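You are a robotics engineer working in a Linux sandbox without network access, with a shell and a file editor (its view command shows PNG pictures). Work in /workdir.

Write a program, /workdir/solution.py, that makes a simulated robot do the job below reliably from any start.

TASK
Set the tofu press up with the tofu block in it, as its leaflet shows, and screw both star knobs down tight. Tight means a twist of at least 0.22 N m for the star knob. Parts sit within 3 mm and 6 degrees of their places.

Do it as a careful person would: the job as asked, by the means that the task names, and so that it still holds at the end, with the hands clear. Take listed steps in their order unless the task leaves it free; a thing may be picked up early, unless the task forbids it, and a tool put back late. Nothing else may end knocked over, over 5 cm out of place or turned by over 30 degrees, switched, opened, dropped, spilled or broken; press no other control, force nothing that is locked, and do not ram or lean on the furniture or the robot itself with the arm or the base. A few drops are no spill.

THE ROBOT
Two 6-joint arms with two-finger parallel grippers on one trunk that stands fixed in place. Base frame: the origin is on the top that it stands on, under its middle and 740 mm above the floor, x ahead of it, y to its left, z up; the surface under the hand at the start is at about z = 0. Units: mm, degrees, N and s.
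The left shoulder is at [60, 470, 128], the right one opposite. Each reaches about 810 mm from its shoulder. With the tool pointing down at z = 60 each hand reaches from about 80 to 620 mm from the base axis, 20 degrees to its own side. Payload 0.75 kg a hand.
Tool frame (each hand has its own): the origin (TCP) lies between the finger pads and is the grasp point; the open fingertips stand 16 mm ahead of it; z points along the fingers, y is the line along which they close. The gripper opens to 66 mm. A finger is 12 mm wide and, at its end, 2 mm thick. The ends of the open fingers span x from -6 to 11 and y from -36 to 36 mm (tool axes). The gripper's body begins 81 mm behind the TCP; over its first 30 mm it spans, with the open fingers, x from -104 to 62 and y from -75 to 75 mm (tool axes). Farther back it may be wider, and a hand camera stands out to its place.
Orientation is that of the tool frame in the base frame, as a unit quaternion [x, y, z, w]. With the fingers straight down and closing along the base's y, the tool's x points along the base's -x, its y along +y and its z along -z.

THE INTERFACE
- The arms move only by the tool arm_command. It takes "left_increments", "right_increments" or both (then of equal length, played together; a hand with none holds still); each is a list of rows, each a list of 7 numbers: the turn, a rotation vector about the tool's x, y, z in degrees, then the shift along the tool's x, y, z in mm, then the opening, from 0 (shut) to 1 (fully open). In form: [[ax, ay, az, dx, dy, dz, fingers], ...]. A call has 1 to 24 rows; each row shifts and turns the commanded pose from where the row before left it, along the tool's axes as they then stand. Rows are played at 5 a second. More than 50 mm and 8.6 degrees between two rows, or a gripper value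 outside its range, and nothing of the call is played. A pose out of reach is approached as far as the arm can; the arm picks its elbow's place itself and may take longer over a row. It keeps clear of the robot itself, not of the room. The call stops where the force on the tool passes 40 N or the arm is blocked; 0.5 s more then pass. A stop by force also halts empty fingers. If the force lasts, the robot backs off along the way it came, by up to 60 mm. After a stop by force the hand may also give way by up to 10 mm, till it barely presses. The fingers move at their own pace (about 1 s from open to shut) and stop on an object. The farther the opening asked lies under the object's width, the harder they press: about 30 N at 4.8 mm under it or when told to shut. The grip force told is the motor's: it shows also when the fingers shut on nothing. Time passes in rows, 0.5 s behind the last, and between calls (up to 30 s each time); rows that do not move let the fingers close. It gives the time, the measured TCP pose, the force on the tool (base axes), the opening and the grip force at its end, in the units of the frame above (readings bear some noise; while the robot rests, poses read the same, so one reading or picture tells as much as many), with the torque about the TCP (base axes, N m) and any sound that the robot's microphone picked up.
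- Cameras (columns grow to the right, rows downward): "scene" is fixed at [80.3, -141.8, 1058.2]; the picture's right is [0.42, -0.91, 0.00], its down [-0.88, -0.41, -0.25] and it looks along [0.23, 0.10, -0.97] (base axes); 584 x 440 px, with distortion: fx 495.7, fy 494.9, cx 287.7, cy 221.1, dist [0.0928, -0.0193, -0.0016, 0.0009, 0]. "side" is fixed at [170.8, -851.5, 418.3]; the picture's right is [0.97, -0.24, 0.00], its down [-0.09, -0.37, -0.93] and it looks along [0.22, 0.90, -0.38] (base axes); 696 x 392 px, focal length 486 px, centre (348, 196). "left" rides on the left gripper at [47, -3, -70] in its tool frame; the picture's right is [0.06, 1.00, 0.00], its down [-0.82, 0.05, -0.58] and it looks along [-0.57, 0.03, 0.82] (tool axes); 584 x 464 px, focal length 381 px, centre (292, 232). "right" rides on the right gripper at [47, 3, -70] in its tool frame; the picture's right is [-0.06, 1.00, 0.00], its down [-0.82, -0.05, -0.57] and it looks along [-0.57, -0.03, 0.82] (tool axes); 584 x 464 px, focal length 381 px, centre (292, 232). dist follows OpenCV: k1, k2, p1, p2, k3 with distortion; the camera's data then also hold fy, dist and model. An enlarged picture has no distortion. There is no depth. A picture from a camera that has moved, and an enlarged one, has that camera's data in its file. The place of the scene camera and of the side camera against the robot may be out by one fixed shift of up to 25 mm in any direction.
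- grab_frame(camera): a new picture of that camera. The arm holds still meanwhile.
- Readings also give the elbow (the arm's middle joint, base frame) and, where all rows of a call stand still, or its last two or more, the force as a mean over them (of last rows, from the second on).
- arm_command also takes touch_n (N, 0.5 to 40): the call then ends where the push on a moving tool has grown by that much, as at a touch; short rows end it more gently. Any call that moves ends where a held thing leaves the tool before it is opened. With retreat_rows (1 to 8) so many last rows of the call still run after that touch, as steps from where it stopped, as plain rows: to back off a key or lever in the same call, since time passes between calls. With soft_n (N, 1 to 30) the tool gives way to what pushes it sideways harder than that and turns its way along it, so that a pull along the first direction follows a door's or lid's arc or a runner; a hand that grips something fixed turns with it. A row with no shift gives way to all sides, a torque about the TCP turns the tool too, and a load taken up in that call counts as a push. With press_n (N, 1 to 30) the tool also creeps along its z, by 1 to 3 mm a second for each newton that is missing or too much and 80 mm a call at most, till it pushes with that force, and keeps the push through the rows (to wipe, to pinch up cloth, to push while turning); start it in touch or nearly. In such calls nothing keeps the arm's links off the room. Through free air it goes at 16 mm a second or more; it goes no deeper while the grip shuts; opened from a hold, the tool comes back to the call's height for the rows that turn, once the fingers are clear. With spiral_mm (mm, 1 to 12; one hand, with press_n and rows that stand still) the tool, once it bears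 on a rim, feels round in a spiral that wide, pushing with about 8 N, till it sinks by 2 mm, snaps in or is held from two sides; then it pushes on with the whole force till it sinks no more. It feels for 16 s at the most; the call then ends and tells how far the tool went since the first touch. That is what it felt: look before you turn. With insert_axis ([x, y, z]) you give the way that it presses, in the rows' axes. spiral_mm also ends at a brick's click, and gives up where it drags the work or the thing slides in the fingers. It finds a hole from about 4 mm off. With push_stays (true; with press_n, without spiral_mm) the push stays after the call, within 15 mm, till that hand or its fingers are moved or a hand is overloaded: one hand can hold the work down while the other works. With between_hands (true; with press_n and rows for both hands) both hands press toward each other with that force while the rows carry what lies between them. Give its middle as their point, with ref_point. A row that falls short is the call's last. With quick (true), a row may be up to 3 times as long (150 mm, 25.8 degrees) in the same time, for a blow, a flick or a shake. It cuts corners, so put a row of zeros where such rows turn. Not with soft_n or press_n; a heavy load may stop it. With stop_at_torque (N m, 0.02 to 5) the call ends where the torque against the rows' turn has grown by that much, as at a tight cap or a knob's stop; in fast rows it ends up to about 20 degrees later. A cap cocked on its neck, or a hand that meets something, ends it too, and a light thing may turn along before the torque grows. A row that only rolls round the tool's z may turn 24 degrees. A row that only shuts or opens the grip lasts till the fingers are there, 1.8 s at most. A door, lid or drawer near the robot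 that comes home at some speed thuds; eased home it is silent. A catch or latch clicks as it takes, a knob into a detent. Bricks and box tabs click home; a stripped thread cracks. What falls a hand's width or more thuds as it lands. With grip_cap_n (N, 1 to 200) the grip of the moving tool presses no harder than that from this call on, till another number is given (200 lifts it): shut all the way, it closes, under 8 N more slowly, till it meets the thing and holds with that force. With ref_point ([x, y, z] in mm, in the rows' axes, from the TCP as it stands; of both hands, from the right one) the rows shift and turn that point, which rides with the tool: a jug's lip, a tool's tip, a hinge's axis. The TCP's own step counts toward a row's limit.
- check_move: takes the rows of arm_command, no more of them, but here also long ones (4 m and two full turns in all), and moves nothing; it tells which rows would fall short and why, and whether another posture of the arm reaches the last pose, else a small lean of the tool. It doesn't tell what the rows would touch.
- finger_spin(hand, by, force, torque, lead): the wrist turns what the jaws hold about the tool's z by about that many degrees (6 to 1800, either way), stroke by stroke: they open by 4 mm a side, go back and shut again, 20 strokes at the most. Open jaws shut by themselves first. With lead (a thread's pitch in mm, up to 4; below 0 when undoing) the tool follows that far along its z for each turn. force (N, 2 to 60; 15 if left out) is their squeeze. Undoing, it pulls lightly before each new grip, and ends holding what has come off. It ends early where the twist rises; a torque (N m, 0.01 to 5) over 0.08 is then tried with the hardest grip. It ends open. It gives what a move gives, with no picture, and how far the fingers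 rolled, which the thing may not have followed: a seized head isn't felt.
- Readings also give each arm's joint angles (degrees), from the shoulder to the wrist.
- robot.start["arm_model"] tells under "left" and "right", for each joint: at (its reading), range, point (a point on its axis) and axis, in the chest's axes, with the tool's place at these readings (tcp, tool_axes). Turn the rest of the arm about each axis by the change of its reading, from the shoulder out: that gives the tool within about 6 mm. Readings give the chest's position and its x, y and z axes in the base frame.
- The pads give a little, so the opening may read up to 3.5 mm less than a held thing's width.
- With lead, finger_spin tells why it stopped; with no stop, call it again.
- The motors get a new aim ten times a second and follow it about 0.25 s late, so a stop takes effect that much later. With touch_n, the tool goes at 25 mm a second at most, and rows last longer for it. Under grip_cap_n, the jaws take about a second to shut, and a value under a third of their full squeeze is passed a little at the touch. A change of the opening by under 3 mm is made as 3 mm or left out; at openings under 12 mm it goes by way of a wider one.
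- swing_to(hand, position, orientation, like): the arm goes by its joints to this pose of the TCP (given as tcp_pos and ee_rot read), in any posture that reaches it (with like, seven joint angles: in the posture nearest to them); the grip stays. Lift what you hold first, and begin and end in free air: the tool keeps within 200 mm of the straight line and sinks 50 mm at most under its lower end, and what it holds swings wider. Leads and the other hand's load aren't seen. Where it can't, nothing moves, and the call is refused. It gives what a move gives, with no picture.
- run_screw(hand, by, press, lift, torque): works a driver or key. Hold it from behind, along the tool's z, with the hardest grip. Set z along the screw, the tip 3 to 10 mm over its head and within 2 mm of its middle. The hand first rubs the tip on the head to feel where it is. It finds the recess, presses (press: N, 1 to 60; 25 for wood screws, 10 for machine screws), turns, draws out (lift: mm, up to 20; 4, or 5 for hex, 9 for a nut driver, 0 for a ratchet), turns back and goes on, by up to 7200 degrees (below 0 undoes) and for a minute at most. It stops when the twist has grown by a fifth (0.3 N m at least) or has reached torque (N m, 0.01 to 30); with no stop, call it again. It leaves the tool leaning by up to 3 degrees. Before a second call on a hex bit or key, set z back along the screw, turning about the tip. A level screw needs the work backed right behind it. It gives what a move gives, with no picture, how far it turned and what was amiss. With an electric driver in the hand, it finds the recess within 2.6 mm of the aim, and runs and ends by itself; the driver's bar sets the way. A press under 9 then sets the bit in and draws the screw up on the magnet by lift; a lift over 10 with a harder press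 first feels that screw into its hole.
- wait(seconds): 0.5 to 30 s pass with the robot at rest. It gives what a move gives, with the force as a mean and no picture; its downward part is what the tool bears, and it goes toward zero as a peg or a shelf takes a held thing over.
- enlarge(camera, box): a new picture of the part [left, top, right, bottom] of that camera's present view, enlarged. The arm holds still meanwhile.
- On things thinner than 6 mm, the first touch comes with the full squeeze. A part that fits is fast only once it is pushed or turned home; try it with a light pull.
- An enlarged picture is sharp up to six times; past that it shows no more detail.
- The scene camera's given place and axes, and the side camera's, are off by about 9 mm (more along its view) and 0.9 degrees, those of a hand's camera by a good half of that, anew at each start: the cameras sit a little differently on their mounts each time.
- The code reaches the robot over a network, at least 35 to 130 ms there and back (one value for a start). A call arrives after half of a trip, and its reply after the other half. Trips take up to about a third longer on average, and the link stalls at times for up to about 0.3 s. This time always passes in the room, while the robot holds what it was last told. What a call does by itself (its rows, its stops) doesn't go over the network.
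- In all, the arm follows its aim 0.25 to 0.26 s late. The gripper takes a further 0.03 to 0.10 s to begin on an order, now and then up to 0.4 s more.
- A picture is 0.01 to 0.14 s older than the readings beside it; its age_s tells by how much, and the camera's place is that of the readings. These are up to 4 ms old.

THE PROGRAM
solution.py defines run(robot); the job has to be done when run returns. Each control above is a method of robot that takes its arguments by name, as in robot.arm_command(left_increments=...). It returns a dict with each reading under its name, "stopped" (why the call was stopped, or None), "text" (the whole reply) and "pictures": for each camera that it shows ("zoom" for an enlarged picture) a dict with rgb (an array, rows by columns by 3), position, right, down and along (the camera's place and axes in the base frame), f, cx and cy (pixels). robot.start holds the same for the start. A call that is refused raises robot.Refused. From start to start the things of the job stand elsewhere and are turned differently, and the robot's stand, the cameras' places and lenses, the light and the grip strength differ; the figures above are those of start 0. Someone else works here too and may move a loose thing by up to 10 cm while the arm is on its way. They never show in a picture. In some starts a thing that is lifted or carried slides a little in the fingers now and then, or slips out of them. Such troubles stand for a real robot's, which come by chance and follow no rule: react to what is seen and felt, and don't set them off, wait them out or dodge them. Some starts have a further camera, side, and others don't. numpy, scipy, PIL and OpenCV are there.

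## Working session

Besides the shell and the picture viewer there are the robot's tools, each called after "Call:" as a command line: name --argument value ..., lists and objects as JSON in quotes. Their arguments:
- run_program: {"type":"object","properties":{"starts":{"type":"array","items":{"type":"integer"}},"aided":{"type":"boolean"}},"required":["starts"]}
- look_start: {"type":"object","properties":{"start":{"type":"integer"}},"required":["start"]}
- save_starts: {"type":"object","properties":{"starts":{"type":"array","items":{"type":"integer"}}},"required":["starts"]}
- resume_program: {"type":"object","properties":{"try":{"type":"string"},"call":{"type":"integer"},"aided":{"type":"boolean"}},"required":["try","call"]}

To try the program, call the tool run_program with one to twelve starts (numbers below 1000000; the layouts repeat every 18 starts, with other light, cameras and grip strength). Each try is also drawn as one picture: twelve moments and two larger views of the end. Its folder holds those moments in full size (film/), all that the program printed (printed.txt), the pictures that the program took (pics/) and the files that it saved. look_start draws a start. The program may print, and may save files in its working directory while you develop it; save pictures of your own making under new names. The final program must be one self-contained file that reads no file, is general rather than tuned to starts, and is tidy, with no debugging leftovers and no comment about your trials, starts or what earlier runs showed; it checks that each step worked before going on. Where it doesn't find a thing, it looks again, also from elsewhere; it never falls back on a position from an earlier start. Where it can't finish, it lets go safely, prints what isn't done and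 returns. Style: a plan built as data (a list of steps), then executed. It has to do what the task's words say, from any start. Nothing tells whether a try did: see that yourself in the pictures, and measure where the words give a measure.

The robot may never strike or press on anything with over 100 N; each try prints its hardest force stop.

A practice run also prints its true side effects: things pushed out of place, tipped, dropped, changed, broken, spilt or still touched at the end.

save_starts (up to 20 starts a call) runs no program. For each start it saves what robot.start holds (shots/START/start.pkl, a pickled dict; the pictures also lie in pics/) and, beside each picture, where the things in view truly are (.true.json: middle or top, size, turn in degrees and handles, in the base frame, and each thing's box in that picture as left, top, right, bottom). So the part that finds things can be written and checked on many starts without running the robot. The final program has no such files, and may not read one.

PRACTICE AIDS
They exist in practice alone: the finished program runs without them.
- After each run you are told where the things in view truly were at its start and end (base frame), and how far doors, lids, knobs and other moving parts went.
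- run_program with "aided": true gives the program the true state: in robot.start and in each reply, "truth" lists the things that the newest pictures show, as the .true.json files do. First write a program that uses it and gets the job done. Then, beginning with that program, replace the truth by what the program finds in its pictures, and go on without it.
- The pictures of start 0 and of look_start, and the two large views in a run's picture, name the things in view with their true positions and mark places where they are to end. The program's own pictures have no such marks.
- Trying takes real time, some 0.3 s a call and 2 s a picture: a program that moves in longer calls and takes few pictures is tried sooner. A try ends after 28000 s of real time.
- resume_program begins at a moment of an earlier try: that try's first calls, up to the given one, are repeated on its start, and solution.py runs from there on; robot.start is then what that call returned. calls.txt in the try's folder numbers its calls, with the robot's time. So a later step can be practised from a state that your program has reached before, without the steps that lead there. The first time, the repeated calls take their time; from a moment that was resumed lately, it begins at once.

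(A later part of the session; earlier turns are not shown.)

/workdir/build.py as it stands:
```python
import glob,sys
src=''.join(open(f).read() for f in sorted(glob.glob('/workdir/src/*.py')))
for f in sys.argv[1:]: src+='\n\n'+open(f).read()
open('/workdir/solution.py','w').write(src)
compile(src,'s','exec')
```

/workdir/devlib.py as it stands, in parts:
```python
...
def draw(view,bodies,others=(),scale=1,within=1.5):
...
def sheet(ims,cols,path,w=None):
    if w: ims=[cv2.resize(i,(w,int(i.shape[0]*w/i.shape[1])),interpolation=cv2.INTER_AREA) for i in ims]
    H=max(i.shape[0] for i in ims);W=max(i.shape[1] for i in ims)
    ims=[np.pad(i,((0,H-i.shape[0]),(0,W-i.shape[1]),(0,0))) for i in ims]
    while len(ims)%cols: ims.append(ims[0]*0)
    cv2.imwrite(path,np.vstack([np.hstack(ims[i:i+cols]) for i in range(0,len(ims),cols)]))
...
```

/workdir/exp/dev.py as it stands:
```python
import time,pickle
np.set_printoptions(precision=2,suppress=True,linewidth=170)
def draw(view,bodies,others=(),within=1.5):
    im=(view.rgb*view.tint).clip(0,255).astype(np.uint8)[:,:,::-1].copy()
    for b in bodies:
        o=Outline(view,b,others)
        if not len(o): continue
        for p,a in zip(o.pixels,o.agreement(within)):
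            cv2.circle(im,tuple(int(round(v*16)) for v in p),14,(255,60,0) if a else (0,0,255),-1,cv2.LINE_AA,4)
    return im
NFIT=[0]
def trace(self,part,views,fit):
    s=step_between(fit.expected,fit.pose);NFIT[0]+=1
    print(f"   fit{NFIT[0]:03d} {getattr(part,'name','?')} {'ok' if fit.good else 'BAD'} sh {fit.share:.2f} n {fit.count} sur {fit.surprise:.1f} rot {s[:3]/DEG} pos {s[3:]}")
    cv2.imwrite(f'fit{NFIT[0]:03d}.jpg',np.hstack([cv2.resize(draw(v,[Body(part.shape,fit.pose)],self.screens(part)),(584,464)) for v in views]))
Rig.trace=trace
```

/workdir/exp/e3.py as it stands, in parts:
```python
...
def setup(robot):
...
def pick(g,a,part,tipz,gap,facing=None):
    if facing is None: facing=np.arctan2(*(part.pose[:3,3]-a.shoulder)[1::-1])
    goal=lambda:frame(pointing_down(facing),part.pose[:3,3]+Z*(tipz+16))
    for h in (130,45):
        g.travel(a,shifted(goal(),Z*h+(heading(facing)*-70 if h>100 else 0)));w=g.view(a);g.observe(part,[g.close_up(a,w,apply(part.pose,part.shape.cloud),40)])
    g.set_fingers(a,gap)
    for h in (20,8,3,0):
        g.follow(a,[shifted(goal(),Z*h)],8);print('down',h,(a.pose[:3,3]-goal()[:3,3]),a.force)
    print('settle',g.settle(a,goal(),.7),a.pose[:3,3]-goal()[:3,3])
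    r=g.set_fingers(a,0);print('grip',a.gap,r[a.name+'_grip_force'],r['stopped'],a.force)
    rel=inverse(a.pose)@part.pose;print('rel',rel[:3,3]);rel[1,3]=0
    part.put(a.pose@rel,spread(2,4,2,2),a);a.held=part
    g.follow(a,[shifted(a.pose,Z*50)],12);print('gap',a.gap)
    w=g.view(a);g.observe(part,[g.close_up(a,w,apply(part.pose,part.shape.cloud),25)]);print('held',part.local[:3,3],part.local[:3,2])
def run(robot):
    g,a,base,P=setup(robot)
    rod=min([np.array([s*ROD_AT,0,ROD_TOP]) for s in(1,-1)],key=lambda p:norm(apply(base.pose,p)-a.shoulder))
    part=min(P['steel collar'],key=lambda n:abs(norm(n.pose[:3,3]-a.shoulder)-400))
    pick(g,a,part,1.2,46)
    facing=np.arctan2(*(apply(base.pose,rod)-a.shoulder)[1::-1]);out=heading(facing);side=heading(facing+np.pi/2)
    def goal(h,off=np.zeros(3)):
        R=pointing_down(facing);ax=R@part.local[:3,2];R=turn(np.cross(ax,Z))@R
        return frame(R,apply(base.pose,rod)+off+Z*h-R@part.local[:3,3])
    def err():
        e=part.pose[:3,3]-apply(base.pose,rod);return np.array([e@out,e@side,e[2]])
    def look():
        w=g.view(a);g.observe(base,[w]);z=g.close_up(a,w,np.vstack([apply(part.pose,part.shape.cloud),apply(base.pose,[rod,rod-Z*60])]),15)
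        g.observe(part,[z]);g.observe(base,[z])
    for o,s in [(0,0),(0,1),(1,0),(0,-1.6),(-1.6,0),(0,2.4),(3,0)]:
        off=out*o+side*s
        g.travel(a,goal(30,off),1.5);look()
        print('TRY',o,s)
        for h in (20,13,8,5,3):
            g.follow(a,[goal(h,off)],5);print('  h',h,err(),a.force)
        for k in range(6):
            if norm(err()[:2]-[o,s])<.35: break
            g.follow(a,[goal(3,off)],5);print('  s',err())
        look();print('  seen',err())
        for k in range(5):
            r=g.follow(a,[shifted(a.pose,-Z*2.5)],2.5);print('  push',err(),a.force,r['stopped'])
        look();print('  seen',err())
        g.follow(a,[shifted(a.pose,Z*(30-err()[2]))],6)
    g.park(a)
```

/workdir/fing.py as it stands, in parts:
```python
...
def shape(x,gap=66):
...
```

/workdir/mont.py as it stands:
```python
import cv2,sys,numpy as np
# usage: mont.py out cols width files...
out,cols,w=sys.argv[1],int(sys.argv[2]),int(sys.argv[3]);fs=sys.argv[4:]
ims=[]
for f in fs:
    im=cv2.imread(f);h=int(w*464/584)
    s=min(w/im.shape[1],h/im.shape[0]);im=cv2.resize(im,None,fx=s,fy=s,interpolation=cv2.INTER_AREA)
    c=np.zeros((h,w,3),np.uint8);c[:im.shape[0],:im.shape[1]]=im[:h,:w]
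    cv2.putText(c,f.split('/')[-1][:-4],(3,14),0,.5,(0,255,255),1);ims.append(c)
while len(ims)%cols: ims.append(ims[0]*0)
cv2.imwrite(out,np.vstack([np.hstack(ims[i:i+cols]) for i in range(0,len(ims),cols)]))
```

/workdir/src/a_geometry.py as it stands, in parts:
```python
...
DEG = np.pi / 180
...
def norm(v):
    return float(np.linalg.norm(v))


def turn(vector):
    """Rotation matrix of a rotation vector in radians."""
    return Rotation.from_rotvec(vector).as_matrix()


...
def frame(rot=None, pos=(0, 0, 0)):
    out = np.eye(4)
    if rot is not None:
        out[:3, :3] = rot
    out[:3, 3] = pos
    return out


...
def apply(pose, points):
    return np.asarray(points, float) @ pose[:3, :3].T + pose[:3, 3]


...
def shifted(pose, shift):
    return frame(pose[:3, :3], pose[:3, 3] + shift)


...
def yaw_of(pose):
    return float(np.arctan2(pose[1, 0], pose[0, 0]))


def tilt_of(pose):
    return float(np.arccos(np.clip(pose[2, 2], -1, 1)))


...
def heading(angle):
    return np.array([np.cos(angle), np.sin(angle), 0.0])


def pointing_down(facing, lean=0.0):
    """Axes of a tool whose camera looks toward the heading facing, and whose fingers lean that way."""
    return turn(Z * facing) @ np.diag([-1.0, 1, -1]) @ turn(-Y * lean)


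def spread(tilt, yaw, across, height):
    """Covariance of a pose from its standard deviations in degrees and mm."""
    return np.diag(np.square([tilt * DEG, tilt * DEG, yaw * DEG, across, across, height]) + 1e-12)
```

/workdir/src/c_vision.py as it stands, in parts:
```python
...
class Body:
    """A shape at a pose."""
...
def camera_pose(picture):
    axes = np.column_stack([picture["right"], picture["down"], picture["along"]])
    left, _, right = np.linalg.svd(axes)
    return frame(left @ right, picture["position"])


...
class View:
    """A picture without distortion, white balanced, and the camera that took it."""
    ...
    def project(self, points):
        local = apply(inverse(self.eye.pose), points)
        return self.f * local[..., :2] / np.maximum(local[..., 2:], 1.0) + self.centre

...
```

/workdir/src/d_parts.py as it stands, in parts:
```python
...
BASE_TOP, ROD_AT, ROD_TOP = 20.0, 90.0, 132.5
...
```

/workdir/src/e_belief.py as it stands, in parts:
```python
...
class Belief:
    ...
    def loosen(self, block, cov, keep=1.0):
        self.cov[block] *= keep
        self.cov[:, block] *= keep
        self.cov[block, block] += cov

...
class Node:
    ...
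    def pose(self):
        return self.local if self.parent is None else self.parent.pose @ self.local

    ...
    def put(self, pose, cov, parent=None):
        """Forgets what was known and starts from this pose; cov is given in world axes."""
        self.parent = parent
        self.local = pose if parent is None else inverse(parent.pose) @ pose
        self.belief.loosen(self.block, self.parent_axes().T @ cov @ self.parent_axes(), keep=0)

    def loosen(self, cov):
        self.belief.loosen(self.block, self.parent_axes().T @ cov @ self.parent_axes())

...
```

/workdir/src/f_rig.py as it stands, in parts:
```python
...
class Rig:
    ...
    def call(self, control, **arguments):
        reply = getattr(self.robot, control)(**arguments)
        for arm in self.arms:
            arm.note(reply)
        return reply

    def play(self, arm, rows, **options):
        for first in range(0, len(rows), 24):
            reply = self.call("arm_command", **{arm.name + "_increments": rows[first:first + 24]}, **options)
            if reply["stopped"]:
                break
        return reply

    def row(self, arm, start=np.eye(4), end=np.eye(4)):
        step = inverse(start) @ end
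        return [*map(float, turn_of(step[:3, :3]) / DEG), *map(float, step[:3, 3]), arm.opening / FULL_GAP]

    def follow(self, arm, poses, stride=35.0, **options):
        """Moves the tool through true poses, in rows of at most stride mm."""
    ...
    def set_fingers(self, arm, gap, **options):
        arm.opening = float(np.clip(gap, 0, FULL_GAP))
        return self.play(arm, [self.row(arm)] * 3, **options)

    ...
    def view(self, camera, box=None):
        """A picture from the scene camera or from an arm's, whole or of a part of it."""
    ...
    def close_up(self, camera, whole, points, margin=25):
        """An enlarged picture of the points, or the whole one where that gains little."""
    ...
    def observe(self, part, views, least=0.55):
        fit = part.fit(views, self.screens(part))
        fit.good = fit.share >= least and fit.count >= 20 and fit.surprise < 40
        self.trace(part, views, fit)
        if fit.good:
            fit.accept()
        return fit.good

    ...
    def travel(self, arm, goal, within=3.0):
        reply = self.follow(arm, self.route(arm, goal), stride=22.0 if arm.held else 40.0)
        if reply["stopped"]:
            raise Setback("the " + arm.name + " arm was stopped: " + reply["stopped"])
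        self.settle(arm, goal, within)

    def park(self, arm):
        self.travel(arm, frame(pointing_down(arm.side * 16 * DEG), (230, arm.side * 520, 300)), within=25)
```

Call:
run_program --starts '[1]' --aided true

```text
start 1: the program ran to its end; ended at 205 s after 224 calls; force stops 0; side effects: tp collar1 is still touched; picture: runs/007_start1/film.png
truly, at the start (base frame, mm): press base middle [393.0, -30.0, 66.0], turned 100.0 degrees; drip pan middle [151.0, 35.0, 11.0], turned -79.0 degrees; draining grid middle [286.0, 256.0, 19.0], turned -64.0 degrees; tofu block middle [447.0, 409.0, 25.0], turned -65.0 degrees; pressing board middle [454.0, -301.0, 17.0], turned 92.0 degrees; steel collar middle [267.0, -81.0, 4.0], turned -26.0 degrees; spacer sleeve middle [246.0, 53.0, 12.0], turned 87.0 degrees; steel collar middle [372.0, -348.0, 4.0], turned 158.0 degrees; spacer sleeve middle [96.0, -200.0, 12.0], turned -141.0 degrees; star knob middle [189.0, -349.0, 11.0], turned -107.0 degrees; star knob middle [348.0, -231.0, 11.0], turned -116.0 degrees; tofu press leaflet middle [609.0, 53.0, 133.0], turned -92.0 degrees; tofu dish middle [447.0, 409.0, 5.0], turned -65.0 degrees
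truly, at the end (base frame, mm): press base middle [393.0, -30.0, 66.0], turned 100.0 degrees; drip pan middle [151.0, 35.0, 11.0], turned -79.0 degrees; draining grid middle [286.0, 256.0, 19.0], turned -64.0 degrees; tofu block middle [447.0, 409.0, 25.0], turned -65.0 degrees; pressing board middle [454.0, -301.0, 17.0], turned 92.0 degrees; steel collar middle [267.0, -81.0, 4.0], turned -26.0 degrees; spacer sleeve middle [246.0, 53.0, 12.0], turned 87.0 degrees; steel collar middle [220.0, -525.0, 281.0], turned 125.0 degrees; spacer sleeve middle [96.0, -200.0, 12.0], turned -141.0 degrees; star knob middle [189.0, -349.0, 11.0], turned -107.0 degrees; star knob middle [348.0, -231.0, 11.0], turned -116.0 degrees; tofu dish middle [447.0, 409.0, 5.0], turned -65.0 degrees; salt pot middle [307.0, -790.0, 21.0], turned -90.0 degrees; juice glass middle [397.0, -790.0, 43.0], turned -90.0 degrees
  0.1 ]
TRY 0 2.4
  h 20 [ 1.55  2.16 21.59] [3.4 3.8 2.1]
  h 13 [ 0.82  2.35 12.17] [3.  3.2 1.2]
  h 8 [-0.19  0.12  7.24] [3.9 4.3 1.6]
  h 5 [-0.02  1.61  4.89] [4.8 3.3 1.2]
  h 3 [0.14 2.36 2.81] [3.6 4.2 0.8]
   fit062 press base ok sh 0.86 n 194 sur 0.4 rot [-0.05 -0.01 -0.07] pos [ 0.13  0.01 -0.31]
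   fit063 steel collar ok sh 0.89 n 339 sur 0.1 rot [ 0.02  0.02 -0.  ] pos [-0.    0.02 -0.  ]
   fit064 press base ok sh 0.98 n 92 sur 1.0 rot [-0.02 -0.03 -0.07] pos [-0.03 -0.17  0.37]
  seen [0.21 2.44 2.76]
  push [0.19 2.56 0.41] [4.  4.1 0.7] None
  push [0.22 2.55 0.22] [3.6 2.8 5.9] None
  push [0.37 2.63 0.27] [3.5 2.6 6.5] None
  push [1.18 2.76 0.33] [3.3 3.2 8.1] None
  push [1.19 2.84 0.39] [1.5 1.8 9.2] None
   fit065 press base ok sh 0.87 n 187 sur 3.4 rot [0.01 0.06 0.05] pos [-0.49  0.29 -0.07]
   fit066 steel collar ok sh 0.92 n 332 sur 0.1 rot [ 0.    0.03 -0.  ] pos [ 0.    0.02 -0.03]
   fit067 press base ok sh 0.96 n 92 sur 0.5 rot [ 0.02 -0.01 -0.03] pos [-0.08 -0.03  0.29]
  seen [1.31 2.5  0.33]
   fit068 press base ok sh 0.91 n 230 sur 0.7 rot [-0.03  0.    0.  ] pos [ 0.33 -0.02 -0.41]
   fit069 steel collar ok sh 0.94 n 297 sur 0.1 rot [-0.03  0.   -0.  ] pos [ 0.02  0.   -0.01]
   fit070 press base ok sh 0.90 n 157 sur 0.7 rot [-0.05  0.01 -0.01] pos [-0.02 -0.17  0.35]
TRY 3 0
  h 20 [ 4.36  0.43 19.54] [2.  3.3 1.4]
  h 13 [ 3.57 -0.12 10.79] [4.6 3.2 1.7]
  h 8 [ 3.27 -0.11  6.78] [4.  4.2 1.4]
  h 5 [ 2.99 -0.87  1.05] [4.7 5.  1.8]
  h 3 [ 2.96 -1.8   0.39] [5.6 5.7 1.2]
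  s [ 2.85 -1.18  2.24]
  s [0.96 0.88 3.83]
  s [2.28 1.25 3.81]
  s [3.38 0.84 5.01]
  s [ 3.22 -0.14  5.41]
   fit071 press base ok sh 0.88 n 184 sur 0.7 rot [0.02 0.06 0.03] pos [-0.4   0.34 -0.17]
   fit072 steel collar ok sh 0.91 n 319 sur 0.0 rot [-0.03 -0.01 -0.01] pos [ 0.01  0.   -0.  ]
   fit073 press base ok sh 0.91 n 104 sur 0.6 rot [ 0.03 -0.01 -0.01] pos [-0.07 -0.12  0.33]
  seen [ 3.32 -0.41  5.38]
  push [ 4.4  -0.36  5.59] [ 0.5 -0.4  0.7] None
  push [ 5.34 -0.53  4.52] [1.6 1.3 0.1] None
  push [ 5.2  -0.67  2.83] [2.7 1.8 0.6] None
  push [ 6.26 -0.67  1.37] [1.7 2.3 1. ] None
  push [ 5.47 -0.51  0.22] [2.6 2.8 8.3] None
   fit074 press base ok sh 0.89 n 174 sur 0.5 rot [-0.04  0.01  0.03] pos [-0.02 -0.11 -0.36]
   fit075 steel collar ok sh 0.92 n 310 sur 0.1 rot [-0.03 -0.   -0.01] pos [ 0.01  0.01 -0.01]
   fit076 press base ok sh 0.93 n 107 sur 1.1 rot [ 0.03 -0.04  0.02] pos [-0.09 -0.17  0.44]
  seen [ 5.6  -0.38  0.22]
```

```bash
cd /workdir && grep -v "fit0" runs/007_start1/printed.txt | head -110; grep "fit0" runs/007_start1/printed.txt | head -30
```

```text
down 20 [ 2.85  1.59 23.42] [1.6 1.1 1.9]
down 8 [0.25 0.3  8.94] [ 0.7 -0.4  1.7]
down 3 [-0.81 -0.19  2.52] [ 0.5 -0.2  1.1]
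down 0 [ 0.08 -0.32 -0.21] [0.9 0.8 1.3]
settle 0.3914656766411525 [ 0.08 -0.32 -0.21]
grip 27.7 33.1 None [1.4 0.3 7.7]
rel [-0.18  0.18 16.5 ]
gap 27.7
held [-1.35 -0.2  16.43] [ 0.  0. -1.]
TRY 0 0
  h 20 [ 2.16 -0.97 23.97] [2.  2.3 1.3]
  h 13 [-0.17 -0.71  8.81] [3.3 4.3 1.3]
  h 8 [ 0.   -0.08  7.36] [3.7 4.4 1. ]
  h 5 [0.1  0.42 6.67] [4.1 4.1 0.8]
  h 3 [0.41 0.27 2.68] [2.6 3.1 0.2]
  s [0.24 0.28 2.47]
  s [0.17 0.35 2.47]
  s [-0.4   1.59  1.42]
  s [-1.26  1.14  1.3 ]
  s [-0.33  0.31  2.69]
  s [-0.02  0.16  2.9 ]
  seen [ 0.09 -0.14  2.95]
  push [ 0.8  -0.21  3.3 ] [2.2 3.  0.1] None
  push [ 1.19 -0.87  1.21] [4.4 4.  0.7] None
  push [ 1.05 -0.87 -0.19] [3.3 4.4 5.3] None
  push [ 1.06 -0.79 -0.34] [1.6 3.1 5.8] None
  push [ 0.96 -0.57 -0.47] [1.8 3.1 7.3] None
  seen [ 0.99 -0.42 -0.6 ]
TRY 0 1
  h 20 [ 1.29  1.34 23.35] [0.3 0.7 1.1]
  h 13 [-0.66  2.12  7.3 ] [1.9 1.9 1. ]
  h 8 [0.11 2.24 6.82] [1.  1.6 1.8]
  h 5 [0.62 2.33 4.64] [3.4 2.8 2.5]
  h 3 [-0.12  2.55  0.13] [3.9 5.5 3.6]
  s [-0.42  0.34  0.18]
  s [-1.37 -0.75  1.49]
  s [ 0.37 -0.96  6.86]
  s [1.46 0.24 5.36]
  s [-0.58  1.07  3.09]
  s [-0.41  1.34  3.  ]
  seen [-0.33  1.09  2.93]
  push [0.46 1.47 2.75] [1.3 1.5 1.7] None
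  push [0.88 1.38 1.58] [2.1 1.6 1.8] None
  push [ 0.95  1.3  -0.32] [0.8 0.3 3.3] None
  push [ 0.55  0.84 -3.83] [2.4 1.2 1.3] None
  push [ 0.2   0.77 -6.63] [1.  2.2 1.2] None
  seen [ 0.27  0.76 -6.65]
TRY 1 0
  h 20 [ 2.18 -0.13 19.61] [2.  0.7 1.6]
  h 13 [ 0.76 -1.17  8.2 ] [3.4 2.9 1.4]
  h 8 [ 0.62 -1.17  8.  ] [2.3 1.7 1.3]
  h 5 [ 1.87 -1.3   1.97] [4.5 3.9 1.1]
  h 3 [ 0.59 -0.15 -0.74] [5.3 5.7 1.3]
  s [-0.66  0.24 -0.76]
  s [0.65 0.24 2.15]
  s [0.92 0.38 3.95]
  s [1.21 0.4  4.61]
  s [2.54 0.94 5.81]
  s [1.87 1.36 4.92]
  seen [1.09 1.33 4.93]
  push [0.2  1.18 5.2 ] [4.  3.6 0.1] None
  push [0.35 1.18 3.1 ] [2.8 4.  0.5] None
  push [0.49 1.04 1.4 ] [4.3 2.8 1.2] None
  push [1.07 1.12 0.05] [3.  1.9 1.6] None
  push [ 1.04  1.11 -0.09] [3.9 4.1 7. ] None
  seen [1.69 1.3  0.17]
TRY 0 -1.6
  h 20 [ 0.8  -1.32 21.33] [0.7 1.1 0.6]
  h 13 [ 0.26 -0.95 11.8 ] [0.9 0.9 1.1]
  h 8 [-0.17 -1.21  1.7 ] [2.8 3.3 1.6]
  h 5 [-0.82 -1.21  1.55] [-0.2 -0.3 -1.7]
  h 3 [ 0.78 -0.92 -0.54] [3.7 5.1 0.6]
  s [-0.57 -0.92 -0.18]
  s [-1.13 -1.21  1.92]
  s [-0.31 -1.86  3.86]
  s [-0.2  -2.52  4.17]
  s [ 1.29 -2.3   4.37]
  s [ 1.26 -2.29  4.56]
  seen [ 1.27 -2.59  4.6 ]
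  push [ 1.3  -2.45  3.32] [3.8 4.9 1.7] None
  push [ 0.75 -2.59  0.32] [4.6 4.7 1.6] None
  push [ 1.25 -2.59 -0.03] [4.4 3.9 3.4] None
  push [ 1.56 -2.6  -0.02] [3.8 4.3 5.2] None
  push [ 1.6  -2.53  0.05] [5.2 3.8 5.6] None
  seen [ 1.84 -2.45  0.22]
TRY -1.6 0
  h 20 [-0.32  0.91 23.52] [5.8 5.6 0.7]
  h 13 [-1.48  1.06 17.39] [4.1 4.  1.4]
  h 8 [-1.98  0.57 10.07] [3.1 3.4 1.6]
  h 5 [-1.73 -0.29  7.35] [-0.1  1.1 -0.6]
  h 3 [-2.23  0.2   5.83] [-2.7 -1.9 -0.8]
  s [-1.99 -0.1   4.78]
  s [-1.53  0.12  1.66]
  seen [-1.9   0.02  1.37]
  push [-0.48  0.09  0.81] [1.9 0.1 2.1] None
  push [-0.13 -0.12 -1.89] [0.7 1.  1.3] None
  push [ 0.19  0.01 -4.08] [1.5 0.2 1.2] None
  push [ 0.05 -0.14 -6.68] [1.8 1.6 1.7] None
  push [-0.25 -0.27 -8.89] [1.2 0.  1.5] None
  seen [-0.34 -0.15 -9.31]
TRY 0 2.4
  h 20 [ 1.55  2.16 21.59] [3.4 3.8 2.1]
  h 13 [ 0.82  2.35 12.17] [3.  3.2 1.2]
  h 8 [-0.19  0.12  7.24] [3.9 4.3 1.6]
  h 5 [-0.02  1.61  4.89] [4.8 3.3 1.2]
  h 3 [0.14 2.36 2.81] [3.6 4.2 0.8]
  seen [0.21 2.44 2.76]
  push [0.19 2.56 0.41] [4.  4.1 0.7] None
  push [0.22 2.55 0.22] [3.6 2.8 5.9] None
  push [0.37 2.63 0.27] [3.5 2.6 6.5] None
   fit001 press base ok sh 0.92 n 472 sur 2.2 rot [-3.28 -0.83  1.22] pos [  8.57 -21.52  -6.68]
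   fit002 press base ok sh 0.85 n 762 sur 1.6 rot [-0.22  0.29 -0.04] pos [-0.95 -0.35  0.14]
   fit003 press base ok sh 0.92 n 365 sur 0.5 rot [ 0.05 -0.21  0.1 ] pos [1.12 0.97 0.7 ]
   fit004 press base ok sh 0.88 n 573 sur 0.5 rot [-0.01 -0.06  0.03] pos [ 0.15  0.   -0.05]
   fit005 press base ok sh 0.86 n 440 sur 3.5 rot [-0.48  0.15  0.2 ] pos [ 0.9  -2.8  -0.43]
   fit006 press base ok sh 0.84 n 687 sur 3.1 rot [-0.01  0.23  0.15] pos [-0.2  -0.22  0.09]
   fit007 press base ok sh 0.75 n 529 sur 1.8 rot [ 0.19 -0.03 -0.03] pos [1.52 2.27 1.21]
   fit008 press base ok sh 0.75 n 818 sur 6.9 rot [ 0.05 -0.08 -0.13] pos [-0.16  0.29 -0.44]
   fit009 press base ok sh 0.86 n 248 sur 0.2 rot [-0.02  0.   -0.05] pos [-0.25 -0.18 -0.3 ]
   fit010 press base ok sh 0.81 n 370 sur 2.7 rot [-0.03 -0.01 -0.05] pos [-0.23 -0.3  -0.06]
   fit011 steel collar ok sh 0.88 n 258 sur 1.7 rot [-0.01 -0.04 -0.36] pos [9.15 5.57 0.29]
   fit012 steel collar ok sh 0.82 n 353 sur 1.8 rot [0.   0.06 0.14] pos [-1.07 -0.44  0.62]
   fit013 steel collar ok sh 0.94 n 354 sur 0.4 rot [ 0.02  0.05 -0.  ] pos [1.22 0.25 0.04]
   fit014 press base ok sh 0.88 n 225 sur 0.9 rot [-0.09 -0.03 -0.05] pos [-0.05  0.4  -0.53]
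   fit015 steel collar ok sh 0.91 n 310 sur 0.2 rot [-0.1  -0.1  -0.01] pos [ 0.01 -0.03  0.06]
   fit016 press base ok sh 0.89 n 134 sur 1.8 rot [-0.05 -0.1  -0.08] pos [ 0.01 -0.29  0.6 ]
   fit017 press base ok sh 0.88 n 190 sur 0.9 rot [-0.05  0.   -0.04] pos [-0.2   0.26 -0.41]
   fit018 steel collar ok sh 0.90 n 338 sur 0.0 rot [0.03 0.03 0.  ] pos [-0.01  0.01  0.02]
   fit019 press base ok sh 0.97 n 86 sur 1.0 rot [-0.03 -0.05 -0.05] pos [-0.09 -0.15  0.27]
   fit020 press base ok sh 0.88 n 179 sur 0.6 rot [-0.05 -0.01 -0.03] pos [ 0.11 -0.14 -0.25]
   fit021 steel collar ok sh 0.93 n 334 sur 0.1 rot [0.04 0.02 0.  ] pos [-0.    0.02 -0.02]
   fit022 press base ok sh 0.87 n 87 sur 1.5 rot [0.09 0.   0.01] pos [-0.04 -0.02  0.69]
   fit023 press base ok sh 0.90 n 225 sur 0.7 rot [-0.01 -0.03  0.01] pos [ 0.31  0.16 -0.49]
   fit024 steel collar ok sh 0.93 n 308 sur 0.1 rot [-0.05 -0.03 -0.  ] pos [ 0.   -0.01  0.02]
   fit025 press base ok sh 0.85 n 139 sur 0.3 rot [-0.01 -0.04 -0.  ] pos [-0.02 -0.11  0.25]
   fit026 press base ok sh 0.88 n 191 sur 0.6 rot [-0.01  0.02 -0.01] pos [-0.25  0.29 -0.2 ]
   fit027 steel collar ok sh 0.92 n 343 sur 0.0 rot [0.02 0.02 0.  ] pos [-0.01  0.01  0.01]
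   fit028 press base ok sh 0.91 n 87 sur 0.7 rot [-0.   -0.03 -0.04] pos [-0.05 -0.14  0.37]
   fit029 press base ok sh 0.87 n 181 sur 0.2 rot [-0.04 -0.01  0.  ] pos [-0.06  0.   -0.24]
   fit030 steel collar ok sh 0.93 n 350 sur 0.1 rot [-0.   -0.04 -0.  ] pos [0.   0.   0.03]
```

```bash
cd /workdir && python3 - <<'E'
s=open('exp/e3.py').read()
s=s[:s.index('def run(robot)')].replace("print('down',h,(a.pose[:3,3]-goal()[:3,3]),a.force)","pass")
open('exp/common.py','w').write(s)
open('exp/e4.py','w').write('''
def run(robot):
    g,a,base,P=setup(robot)
    rod=min([np.array([s*ROD_AT,0,ROD_TOP]) for s in(1,-1)],key=lambda p:norm(apply(base.pose,p)-a.shoulder))
    facing=np.arctan2(*(apply(base.pose,rod)-a.shoulder)[1::-1]);out=heading(facing);side=heading(facing+np.pi/2)
    def goal(h,off=np.zeros(3)):
        R=pointing_down(facing);ax=R@part.local[:3,2];R=turn(np.cross(ax,Z))@R
        return frame(R,apply(base.pose,rod)+off+Z*h-R@part.local[:3,3])
    def err():
        e=part.pose[:3,3]-apply(base.pose,rod);return np.array([e@out,e@side,e[2]])
    def look():
        part.loosen(spread(.7,3,.5,.5))
        w=g.view(a);g.observe(base,[w]);z=g.close_up(a,w,np.vstack([apply(part.pose,part.shape.cloud),apply(base.pose,[rod,rod-Z*60])]),15)
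        g.observe(part,[z]);g.observe(base,[z])
    def txt(r): return r['stopped'],r['time_s'],[l for l in r['text'].split('\\n') if not l.startswith(('left','right','chest','time'))],{k:v for k,v in r.items() if not k.startswith(('left','right','chest','time','pict','text','truth','stopped'))}
    part=min(P['spacer sleeve'],key=lambda n:abs(norm(n.pose[:3,3]-a.shoulder)-400))
    pick(g,a,part,6,40)
    for o,s in [(1.5,1),(-2,2),(2.5,-2),(0,-2),(0,0)]:
        off=out*o+side*s
        g.travel(a,goal(30,off),1.5);look()
        for h in (12,5,2): g.follow(a,[goal(h,off)],5)
        print('TRY',o,s,err(),part.local[:3,3],tilt_of(part.pose)/DEG)
        r=g.play(a,[g.row(a)]*3,press_n=4,spiral_mm=4);print(txt(r),err(),a.force)
        look();print('  seen',err(),part.local[:3,3],tilt_of(part.pose)/DEG)
        if o or s: g.follow(a,[shifted(a.pose,Z*(30-err()[2]))],6)
    g.follow(a,[shifted(a.pose,-Z*20)],5);g.set_fingers(a,40);a.held=None;part.put(base.pose@frame(pos=rod*[1,1,0]+Z*20),spread(1,1,1,1))
    g.follow(a,[shifted(a.pose,Z*60)],10);g.set_fingers(a,66)
    part=min(P['star knob'],key=lambda n:abs(norm(n.pose[:3,3]-a.shoulder)-400))
    pick(g,a,part,9,56)
    g.travel(a,goal(30),1.5);look()
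    for h in (12,5,2): g.follow(a,[goal(h)],5)
    print('KNOB',err(),part.local[:3,3],tilt_of(part.pose)/DEG)
    r=g.play(a,[g.row(a)]*3,press_n=4,spiral_mm=4);print(txt(r),err(),a.force)
    look();print('  seen',err(),part.local[:3,3],tilt_of(part.pose)/DEG)
    for k in range(4):
        r=g.play(a,[[0,0,18,0,0,0,0]]*4,press_n=3);look();print('turn',txt(r),err(),a.force,r['right_ft_torque'],r['right_joint angles'][-1],yaw_of(part.pose)/DEG)
        if k==1: g.play(a,[[0,0,-18,0,0,0,0]]*0+[g.row(a)])
        if abs(r['right_joint angles'][-1])>100: break
    a.held=None;part.put(part.pose,spread(1,5,.5,.5))
    for k in range(3):
        r=g.call('finger_spin',hand='right',by=720,lead=1.25,torque=.3);a.opening=a.gap
        part.loosen(spread(.5,30,.5,3));look();print('spin',txt(r),err(),a.pose[:3,3]-apply(base.pose,rod),a.gap,yaw_of(part.pose)/DEG)
    g.set_fingers(a,66);g.follow(a,[shifted(a.pose,Z*60)],10)
    g.park(a)
''')
E
python3 build.py exp/dev.py exp/common.py exp/e4.py; sed -i 's/^    print(f"   fit/    LOGF.write(f"   fit/; s/pos {s\[3:\]}")/pos {s[3:]}\\n");LOGF.flush()/; s/^NFIT=\[0\]/NFIT=[0];LOGF=open("fits.txt","w")/' exp/dev.py; python3 build.py exp/dev.py exp/common.py exp/e4.py; tail -7 exp/dev.py
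```

```text
    return im
NFIT=[0];LOGF=open("fits.txt","w")
def trace(self,part,views,fit):
    s=step_between(fit.expected,fit.pose);NFIT[0]+=1
    LOGF.write(f"   fit{NFIT[0]:03d} {getattr(part,'name','?')} {'ok' if fit.good else 'BAD'} sh {fit.share:.2f} n {fit.count} sur {fit.surprise:.1f} rot {s[:3]/DEG} pos {s[3:]}\n");LOGF.flush()
    cv2.imwrite(f'fit{NFIT[0]:03d}.jpg',np.hstack([cv2.resize(draw(v,[Body(part.shape,fit.pose)],self.screens(part)),(584,464)) for v in views]))
Rig.trace=trace
```

Call:
run_program --starts '[1]' --aided true

```text
start 1: the program ran to its end; ended at 450 s after 149 calls; force stops 0; side effects: none; picture: runs/008_start1/film.png
truly, at the start (base frame, mm): press base middle [393.0, -30.0, 66.0], turned 100.0 degrees; drip pan middle [151.0, 35.0, 11.0], turned -79.0 degrees; draining grid middle [286.0, 256.0, 19.0], turned -64.0 degrees; tofu block middle [447.0, 409.0, 25.0], turned -65.0 degrees; pressing board middle [454.0, -301.0, 17.0], turned 92.0 degrees; steel collar middle [267.0, -81.0, 4.0], turned -26.0 degrees; spacer sleeve middle [246.0, 53.0, 12.0], turned 87.0 degrees; steel collar middle [372.0, -348.0, 4.0], turned 158.0 degrees; spacer sleeve middle [96.0, -200.0, 12.0], turned -141.0 degrees; star knob middle [189.0, -349.0, 11.0], turned -107.0 degrees; star knob middle [348.0, -231.0, 11.0], turned -116.0 degrees; tofu press leaflet middle [609.0, 53.0, 133.0], turned -92.0 degrees; tofu dish middle [447.0, 409.0, 5.0], turned -65.0 degrees
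truly, at the end (base frame, mm): press base middle [389.0, -36.0, 66.0], turned 97.0 degrees; drip pan middle [151.0, 35.0, 11.0], turned -79.0 degrees; draining grid middle [286.0, 256.0, 19.0], turned -64.0 degrees; tofu block middle [447.0, 409.0, 25.0], turned -65.0 degrees; pressing board middle [454.0, -301.0, 17.0], turned 92.0 degrees; steel collar middle [267.0, -81.0, 4.0], turned -26.0 degrees; spacer sleeve middle [246.0, 53.0, 12.0], turned 87.0 degrees; steel collar middle [372.0, -348.0, 4.0], turned 158.0 degrees; spacer sleeve middle [399.0, -125.0, 32.0], turned -171.0 degrees; star knob middle [189.0, -349.0, 11.0], turned -107.0 degrees; star knob middle [399.0, -125.0, 134.0], turned -87.0 degrees; tofu dish middle [447.0, 409.0, 5.0], turned -65.0 degrees; salt pot middle [307.0, -790.0, 21.0], turned -90.0 degrees; juice glass middle [397.0, -790.0, 43.0], turned -90.0 degrees
163932861
TRY -2 2 [-2.29  3.7   4.59] [-1.05 -0.29 21.13] 0.2826585030493752
(None, 105.7, ['the right tool went since the first touch: [2.9, -2.0, -51.3]'], {'the right tool went since the first touch': [2.9, -2.0, -51.3]}) [ -0.48   0.34 -50.29] [1.4 3.  2.4]
  seen [  0.17  -0.05 -51.33] [-1.27 -0.29 21.35] 2.5607217574977237
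TRY 2.5 -2 [ 2.57 -1.91  2.75] [-1.07 -0.33 21.11] 0.22940772555421157
(None, 128.3, ['the right tool went since the first touch: [-2.7, 0.2, -47.4]'], {'the right tool went since the first touch': [-2.7, 0.2, -47.4]}) [  0.62   0.14 -46.8 ] [-3.7 -3.5  3.5]
  seen [  1.06  -0.03 -47.44] [-1.03 -0.32 21.35] 0.6104860714070701
TRY 0 -2 [-0.32 -3.03  3.73] [-0.97 -0.33 21.2 ] 0.2855742621789664
(None, 150.9, ['the right tool went since the first touch: [-1.1, 2.2, -48.6]'], {'the right tool went since the first touch': [-1.1, 2.2, -48.6]}) [  0.86  -0.2  -47.89] [-3.6 -2.6  4.6]
  seen [  1.02  -0.13 -48.69] [-0.98 -0.34 21.32] 0.3556180198460219
TRY 0 0 [-1.88 -0.41  3.84] [-0.95 -0.32 21.27] 0.12306601100450196
(None, 179.5, ['the right tool went since the first touch: [-0.3, 0.1, -10.0]'], {'the right tool went since the first touch': [-0.3, 0.1, -10.0]}) [  0.26   0.19 -68.02] [-2.  -2.6  0.1]
  seen [  0.41   0.2  -68.12] [-0.97 -0.3  21.37] 0.17718514364330404
settle 0.6846463534326444 [ 0.57 -0.35  0.15]
grip 36.5 32.9 None [-0.3  1.8  5.7]
rel [-0.24  0.43 23.53]
gap 36.5
held [ 0.25 -0.22 23.35] [-0.02 -0.   -1.  ]
KNOB [0.13 1.18 2.08] [ 0.17 -0.24 23.3 ] 0.13316533504325623
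(None, 230.7, ['the right tool went since the first touch: [-1.5, -2.1, -0.1]'], {'the right tool went since the first touch': [-1.5, -2.1, -0.1]}) [-2.57 -0.06 -5.73] [-0.3  2.1 13.9]
  seen [-1.03 -0.17 -4.99] [ 0.41 -0.17 23.45] 0.36758407604795695
turn (None, 232.8, [], {}) [-0.82  0.94 -5.  ] [-2.1 -0.1  2.8] [-0.35, -0.06, 0.02] 70.6 -178.61078761396988
turn (None, 234.8, [], {}) [-0.59 -0.27 -5.28] [-2.8 -0.8 10.3] [-0.06, -0.28, 0.04] 142.7 109.35880763957402
spin (None, 300.4, ['fingers rolled: 32.0', 'strokes: 3'], {'fingers rolled': 32.0, 'strokes': 3}) [-1.18 -0.12 -5.75] [ 0.58 -4.92 10.45] 66.0 79.40374307281414
spin (None, 368.7, ['fingers rolled: 340.0', 'strokes: 3'], {'fingers rolled': 340.0, 'strokes': 3}) [-3.34 -0.97 -6.65] [-4.51  0.19 -8.74] 65.8 101.8077552781374
spin (None, 438.9, ['fingers rolled: 540.0', 'strokes: 4'], {'fingers rolled': 540.0, 'strokes': 4}) [-4.97 -0.82 -8.1 ] [ -3.61  -2.25 -18.88] 66.0 130.41838362687793
```

```bash
cd /workdir && grep -n -i -A1 "spin\|spiral" runs/008_start1/calls.txt | cut -c1-420 | tail -14; tail -14 runs/008_start1/fits.txt; N=$(ls runs/008_start1/fit*.jpg | wc -l); python3 mont.py tmp/m.png 4 400 $(ls runs/008_start1/fit*.jpg | tail -20 | awk 'NR%3==1') $(ls runs/008_start1/fit*.jpg | tail -3|head -1)
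```

```text
137:137 300.4 s finger_spin
138-138 300.6 s grab_frame
--
140:140 368.7 s finger_spin
141-141 368.8 s grab_frame
--
143:143 438.9 s finger_spin
144-144 439.0 s grab_frame
   fit054 star knob ok sh 0.82 n 228 sur 1.0 rot [-0.47 -0.01  0.5 ] pos [ 0.01 -0.15  0.41]
   fit055 press base ok sh 0.79 n 140 sur 6.4 rot [ 0.17 -0.05 -0.14] pos [-0.2  -0.13  0.55]
   fit056 press base ok sh 0.90 n 182 sur 8.6 rot [-0.19  0.26 -0.45] pos [-1.44 -1.23 -0.72]
   fit057 star knob ok sh 0.85 n 224 sur 3.5 rot [-1.31  0.06  0.04] pos [-0.04 -0.29  0.17]
   fit058 press base ok sh 0.95 n 91 sur 6.6 rot [ 0.06 -0.09 -0.37] pos [0.51 0.24 0.15]
   fit059 press base ok sh 0.85 n 195 sur 3.7 rot [-0.15  0.08 -0.29] pos [ 0.29 -1.08  0.07]
   fit060 star knob ok sh 0.83 n 264 sur 1.3 rot [ -0.16   0.31 -29.87] pos [-0.45 -0.32 -0.28]
   fit061 press base ok sh 0.87 n 172 sur 2.3 rot [ 0.11  0.12 -0.13] pos [0.2  0.17 0.63]
   fit062 press base BAD sh 0.66 n 266 sur 72.0 rot [-0.72  0.37 -0.88] pos [-3.34 -3.62 -2.47]
   fit063 star knob ok sh 0.75 n 223 sur 33.5 rot [ 0.05  0.08 22.38] pos [-4.19 -3.24 -1.82]
   fit064 press base ok sh 0.65 n 127 sur 14.5 rot [-0.09  0.22 -0.16] pos [-2.07  0.   -0.4 ]
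   fit065 press base BAD sh 0.39 n 262 sur 47.0 rot [-0.59  0.26 -0.38] pos [-2.56 -2.34 -2.6 ]
   fit066 star knob ok sh 0.63 n 209 sur 21.9 rot [-0.33 -0.84 28.66] pos [-3.2  -1.63 -1.69]
   fit067 press base ok sh 0.56 n 144 sur 18.9 rot [-0.17  0.27 -0.01] pos [-2.03 -0.57 -0.3 ]
```

View /workdir/tmp/m.png

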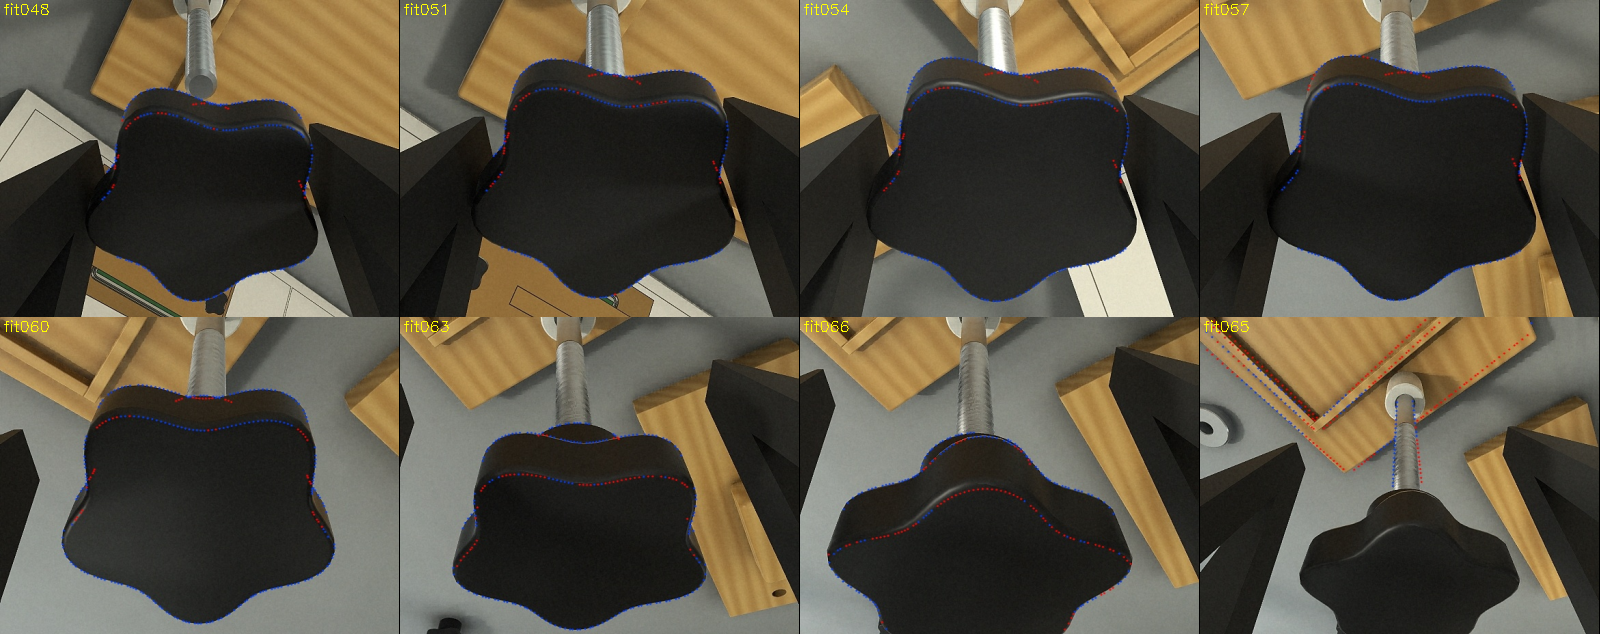

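```bash
cd /workdir && python3 - <<'E'
from devlib import *
ims=[]
for r in ['005_start0','005_start7','005_start14','005_start22','006_start1','006_start5']:
    D=pickle.load(open(f'runs/{r}/log.pkl','rb'));e=[e for e in D['log'] if e['cam']=='scene'][0]
    v=View(e['pic'],Body(None,camera_pose(e['pic'])));im=draw(v,[])
    for c,rad,z in [((0,0),55,0),((60,470),70,128),((60,-470),70,128),((60,-470),110,0),((60,470),110,0)]:
        p=v.project([[c[0]+rad*np.cos(a),c[1]+rad*np.sin(a),z] for a in np.arange(0,6.3,.2)])
        for q in p: cv2.circle(im,tuple(int(x) for x in q),1,(0,0,255) if z else (0,255,255),-1)
    ims.append(im)
sheet(ims,3,'tmp/m.png')
E
```

```text
(no output)
```

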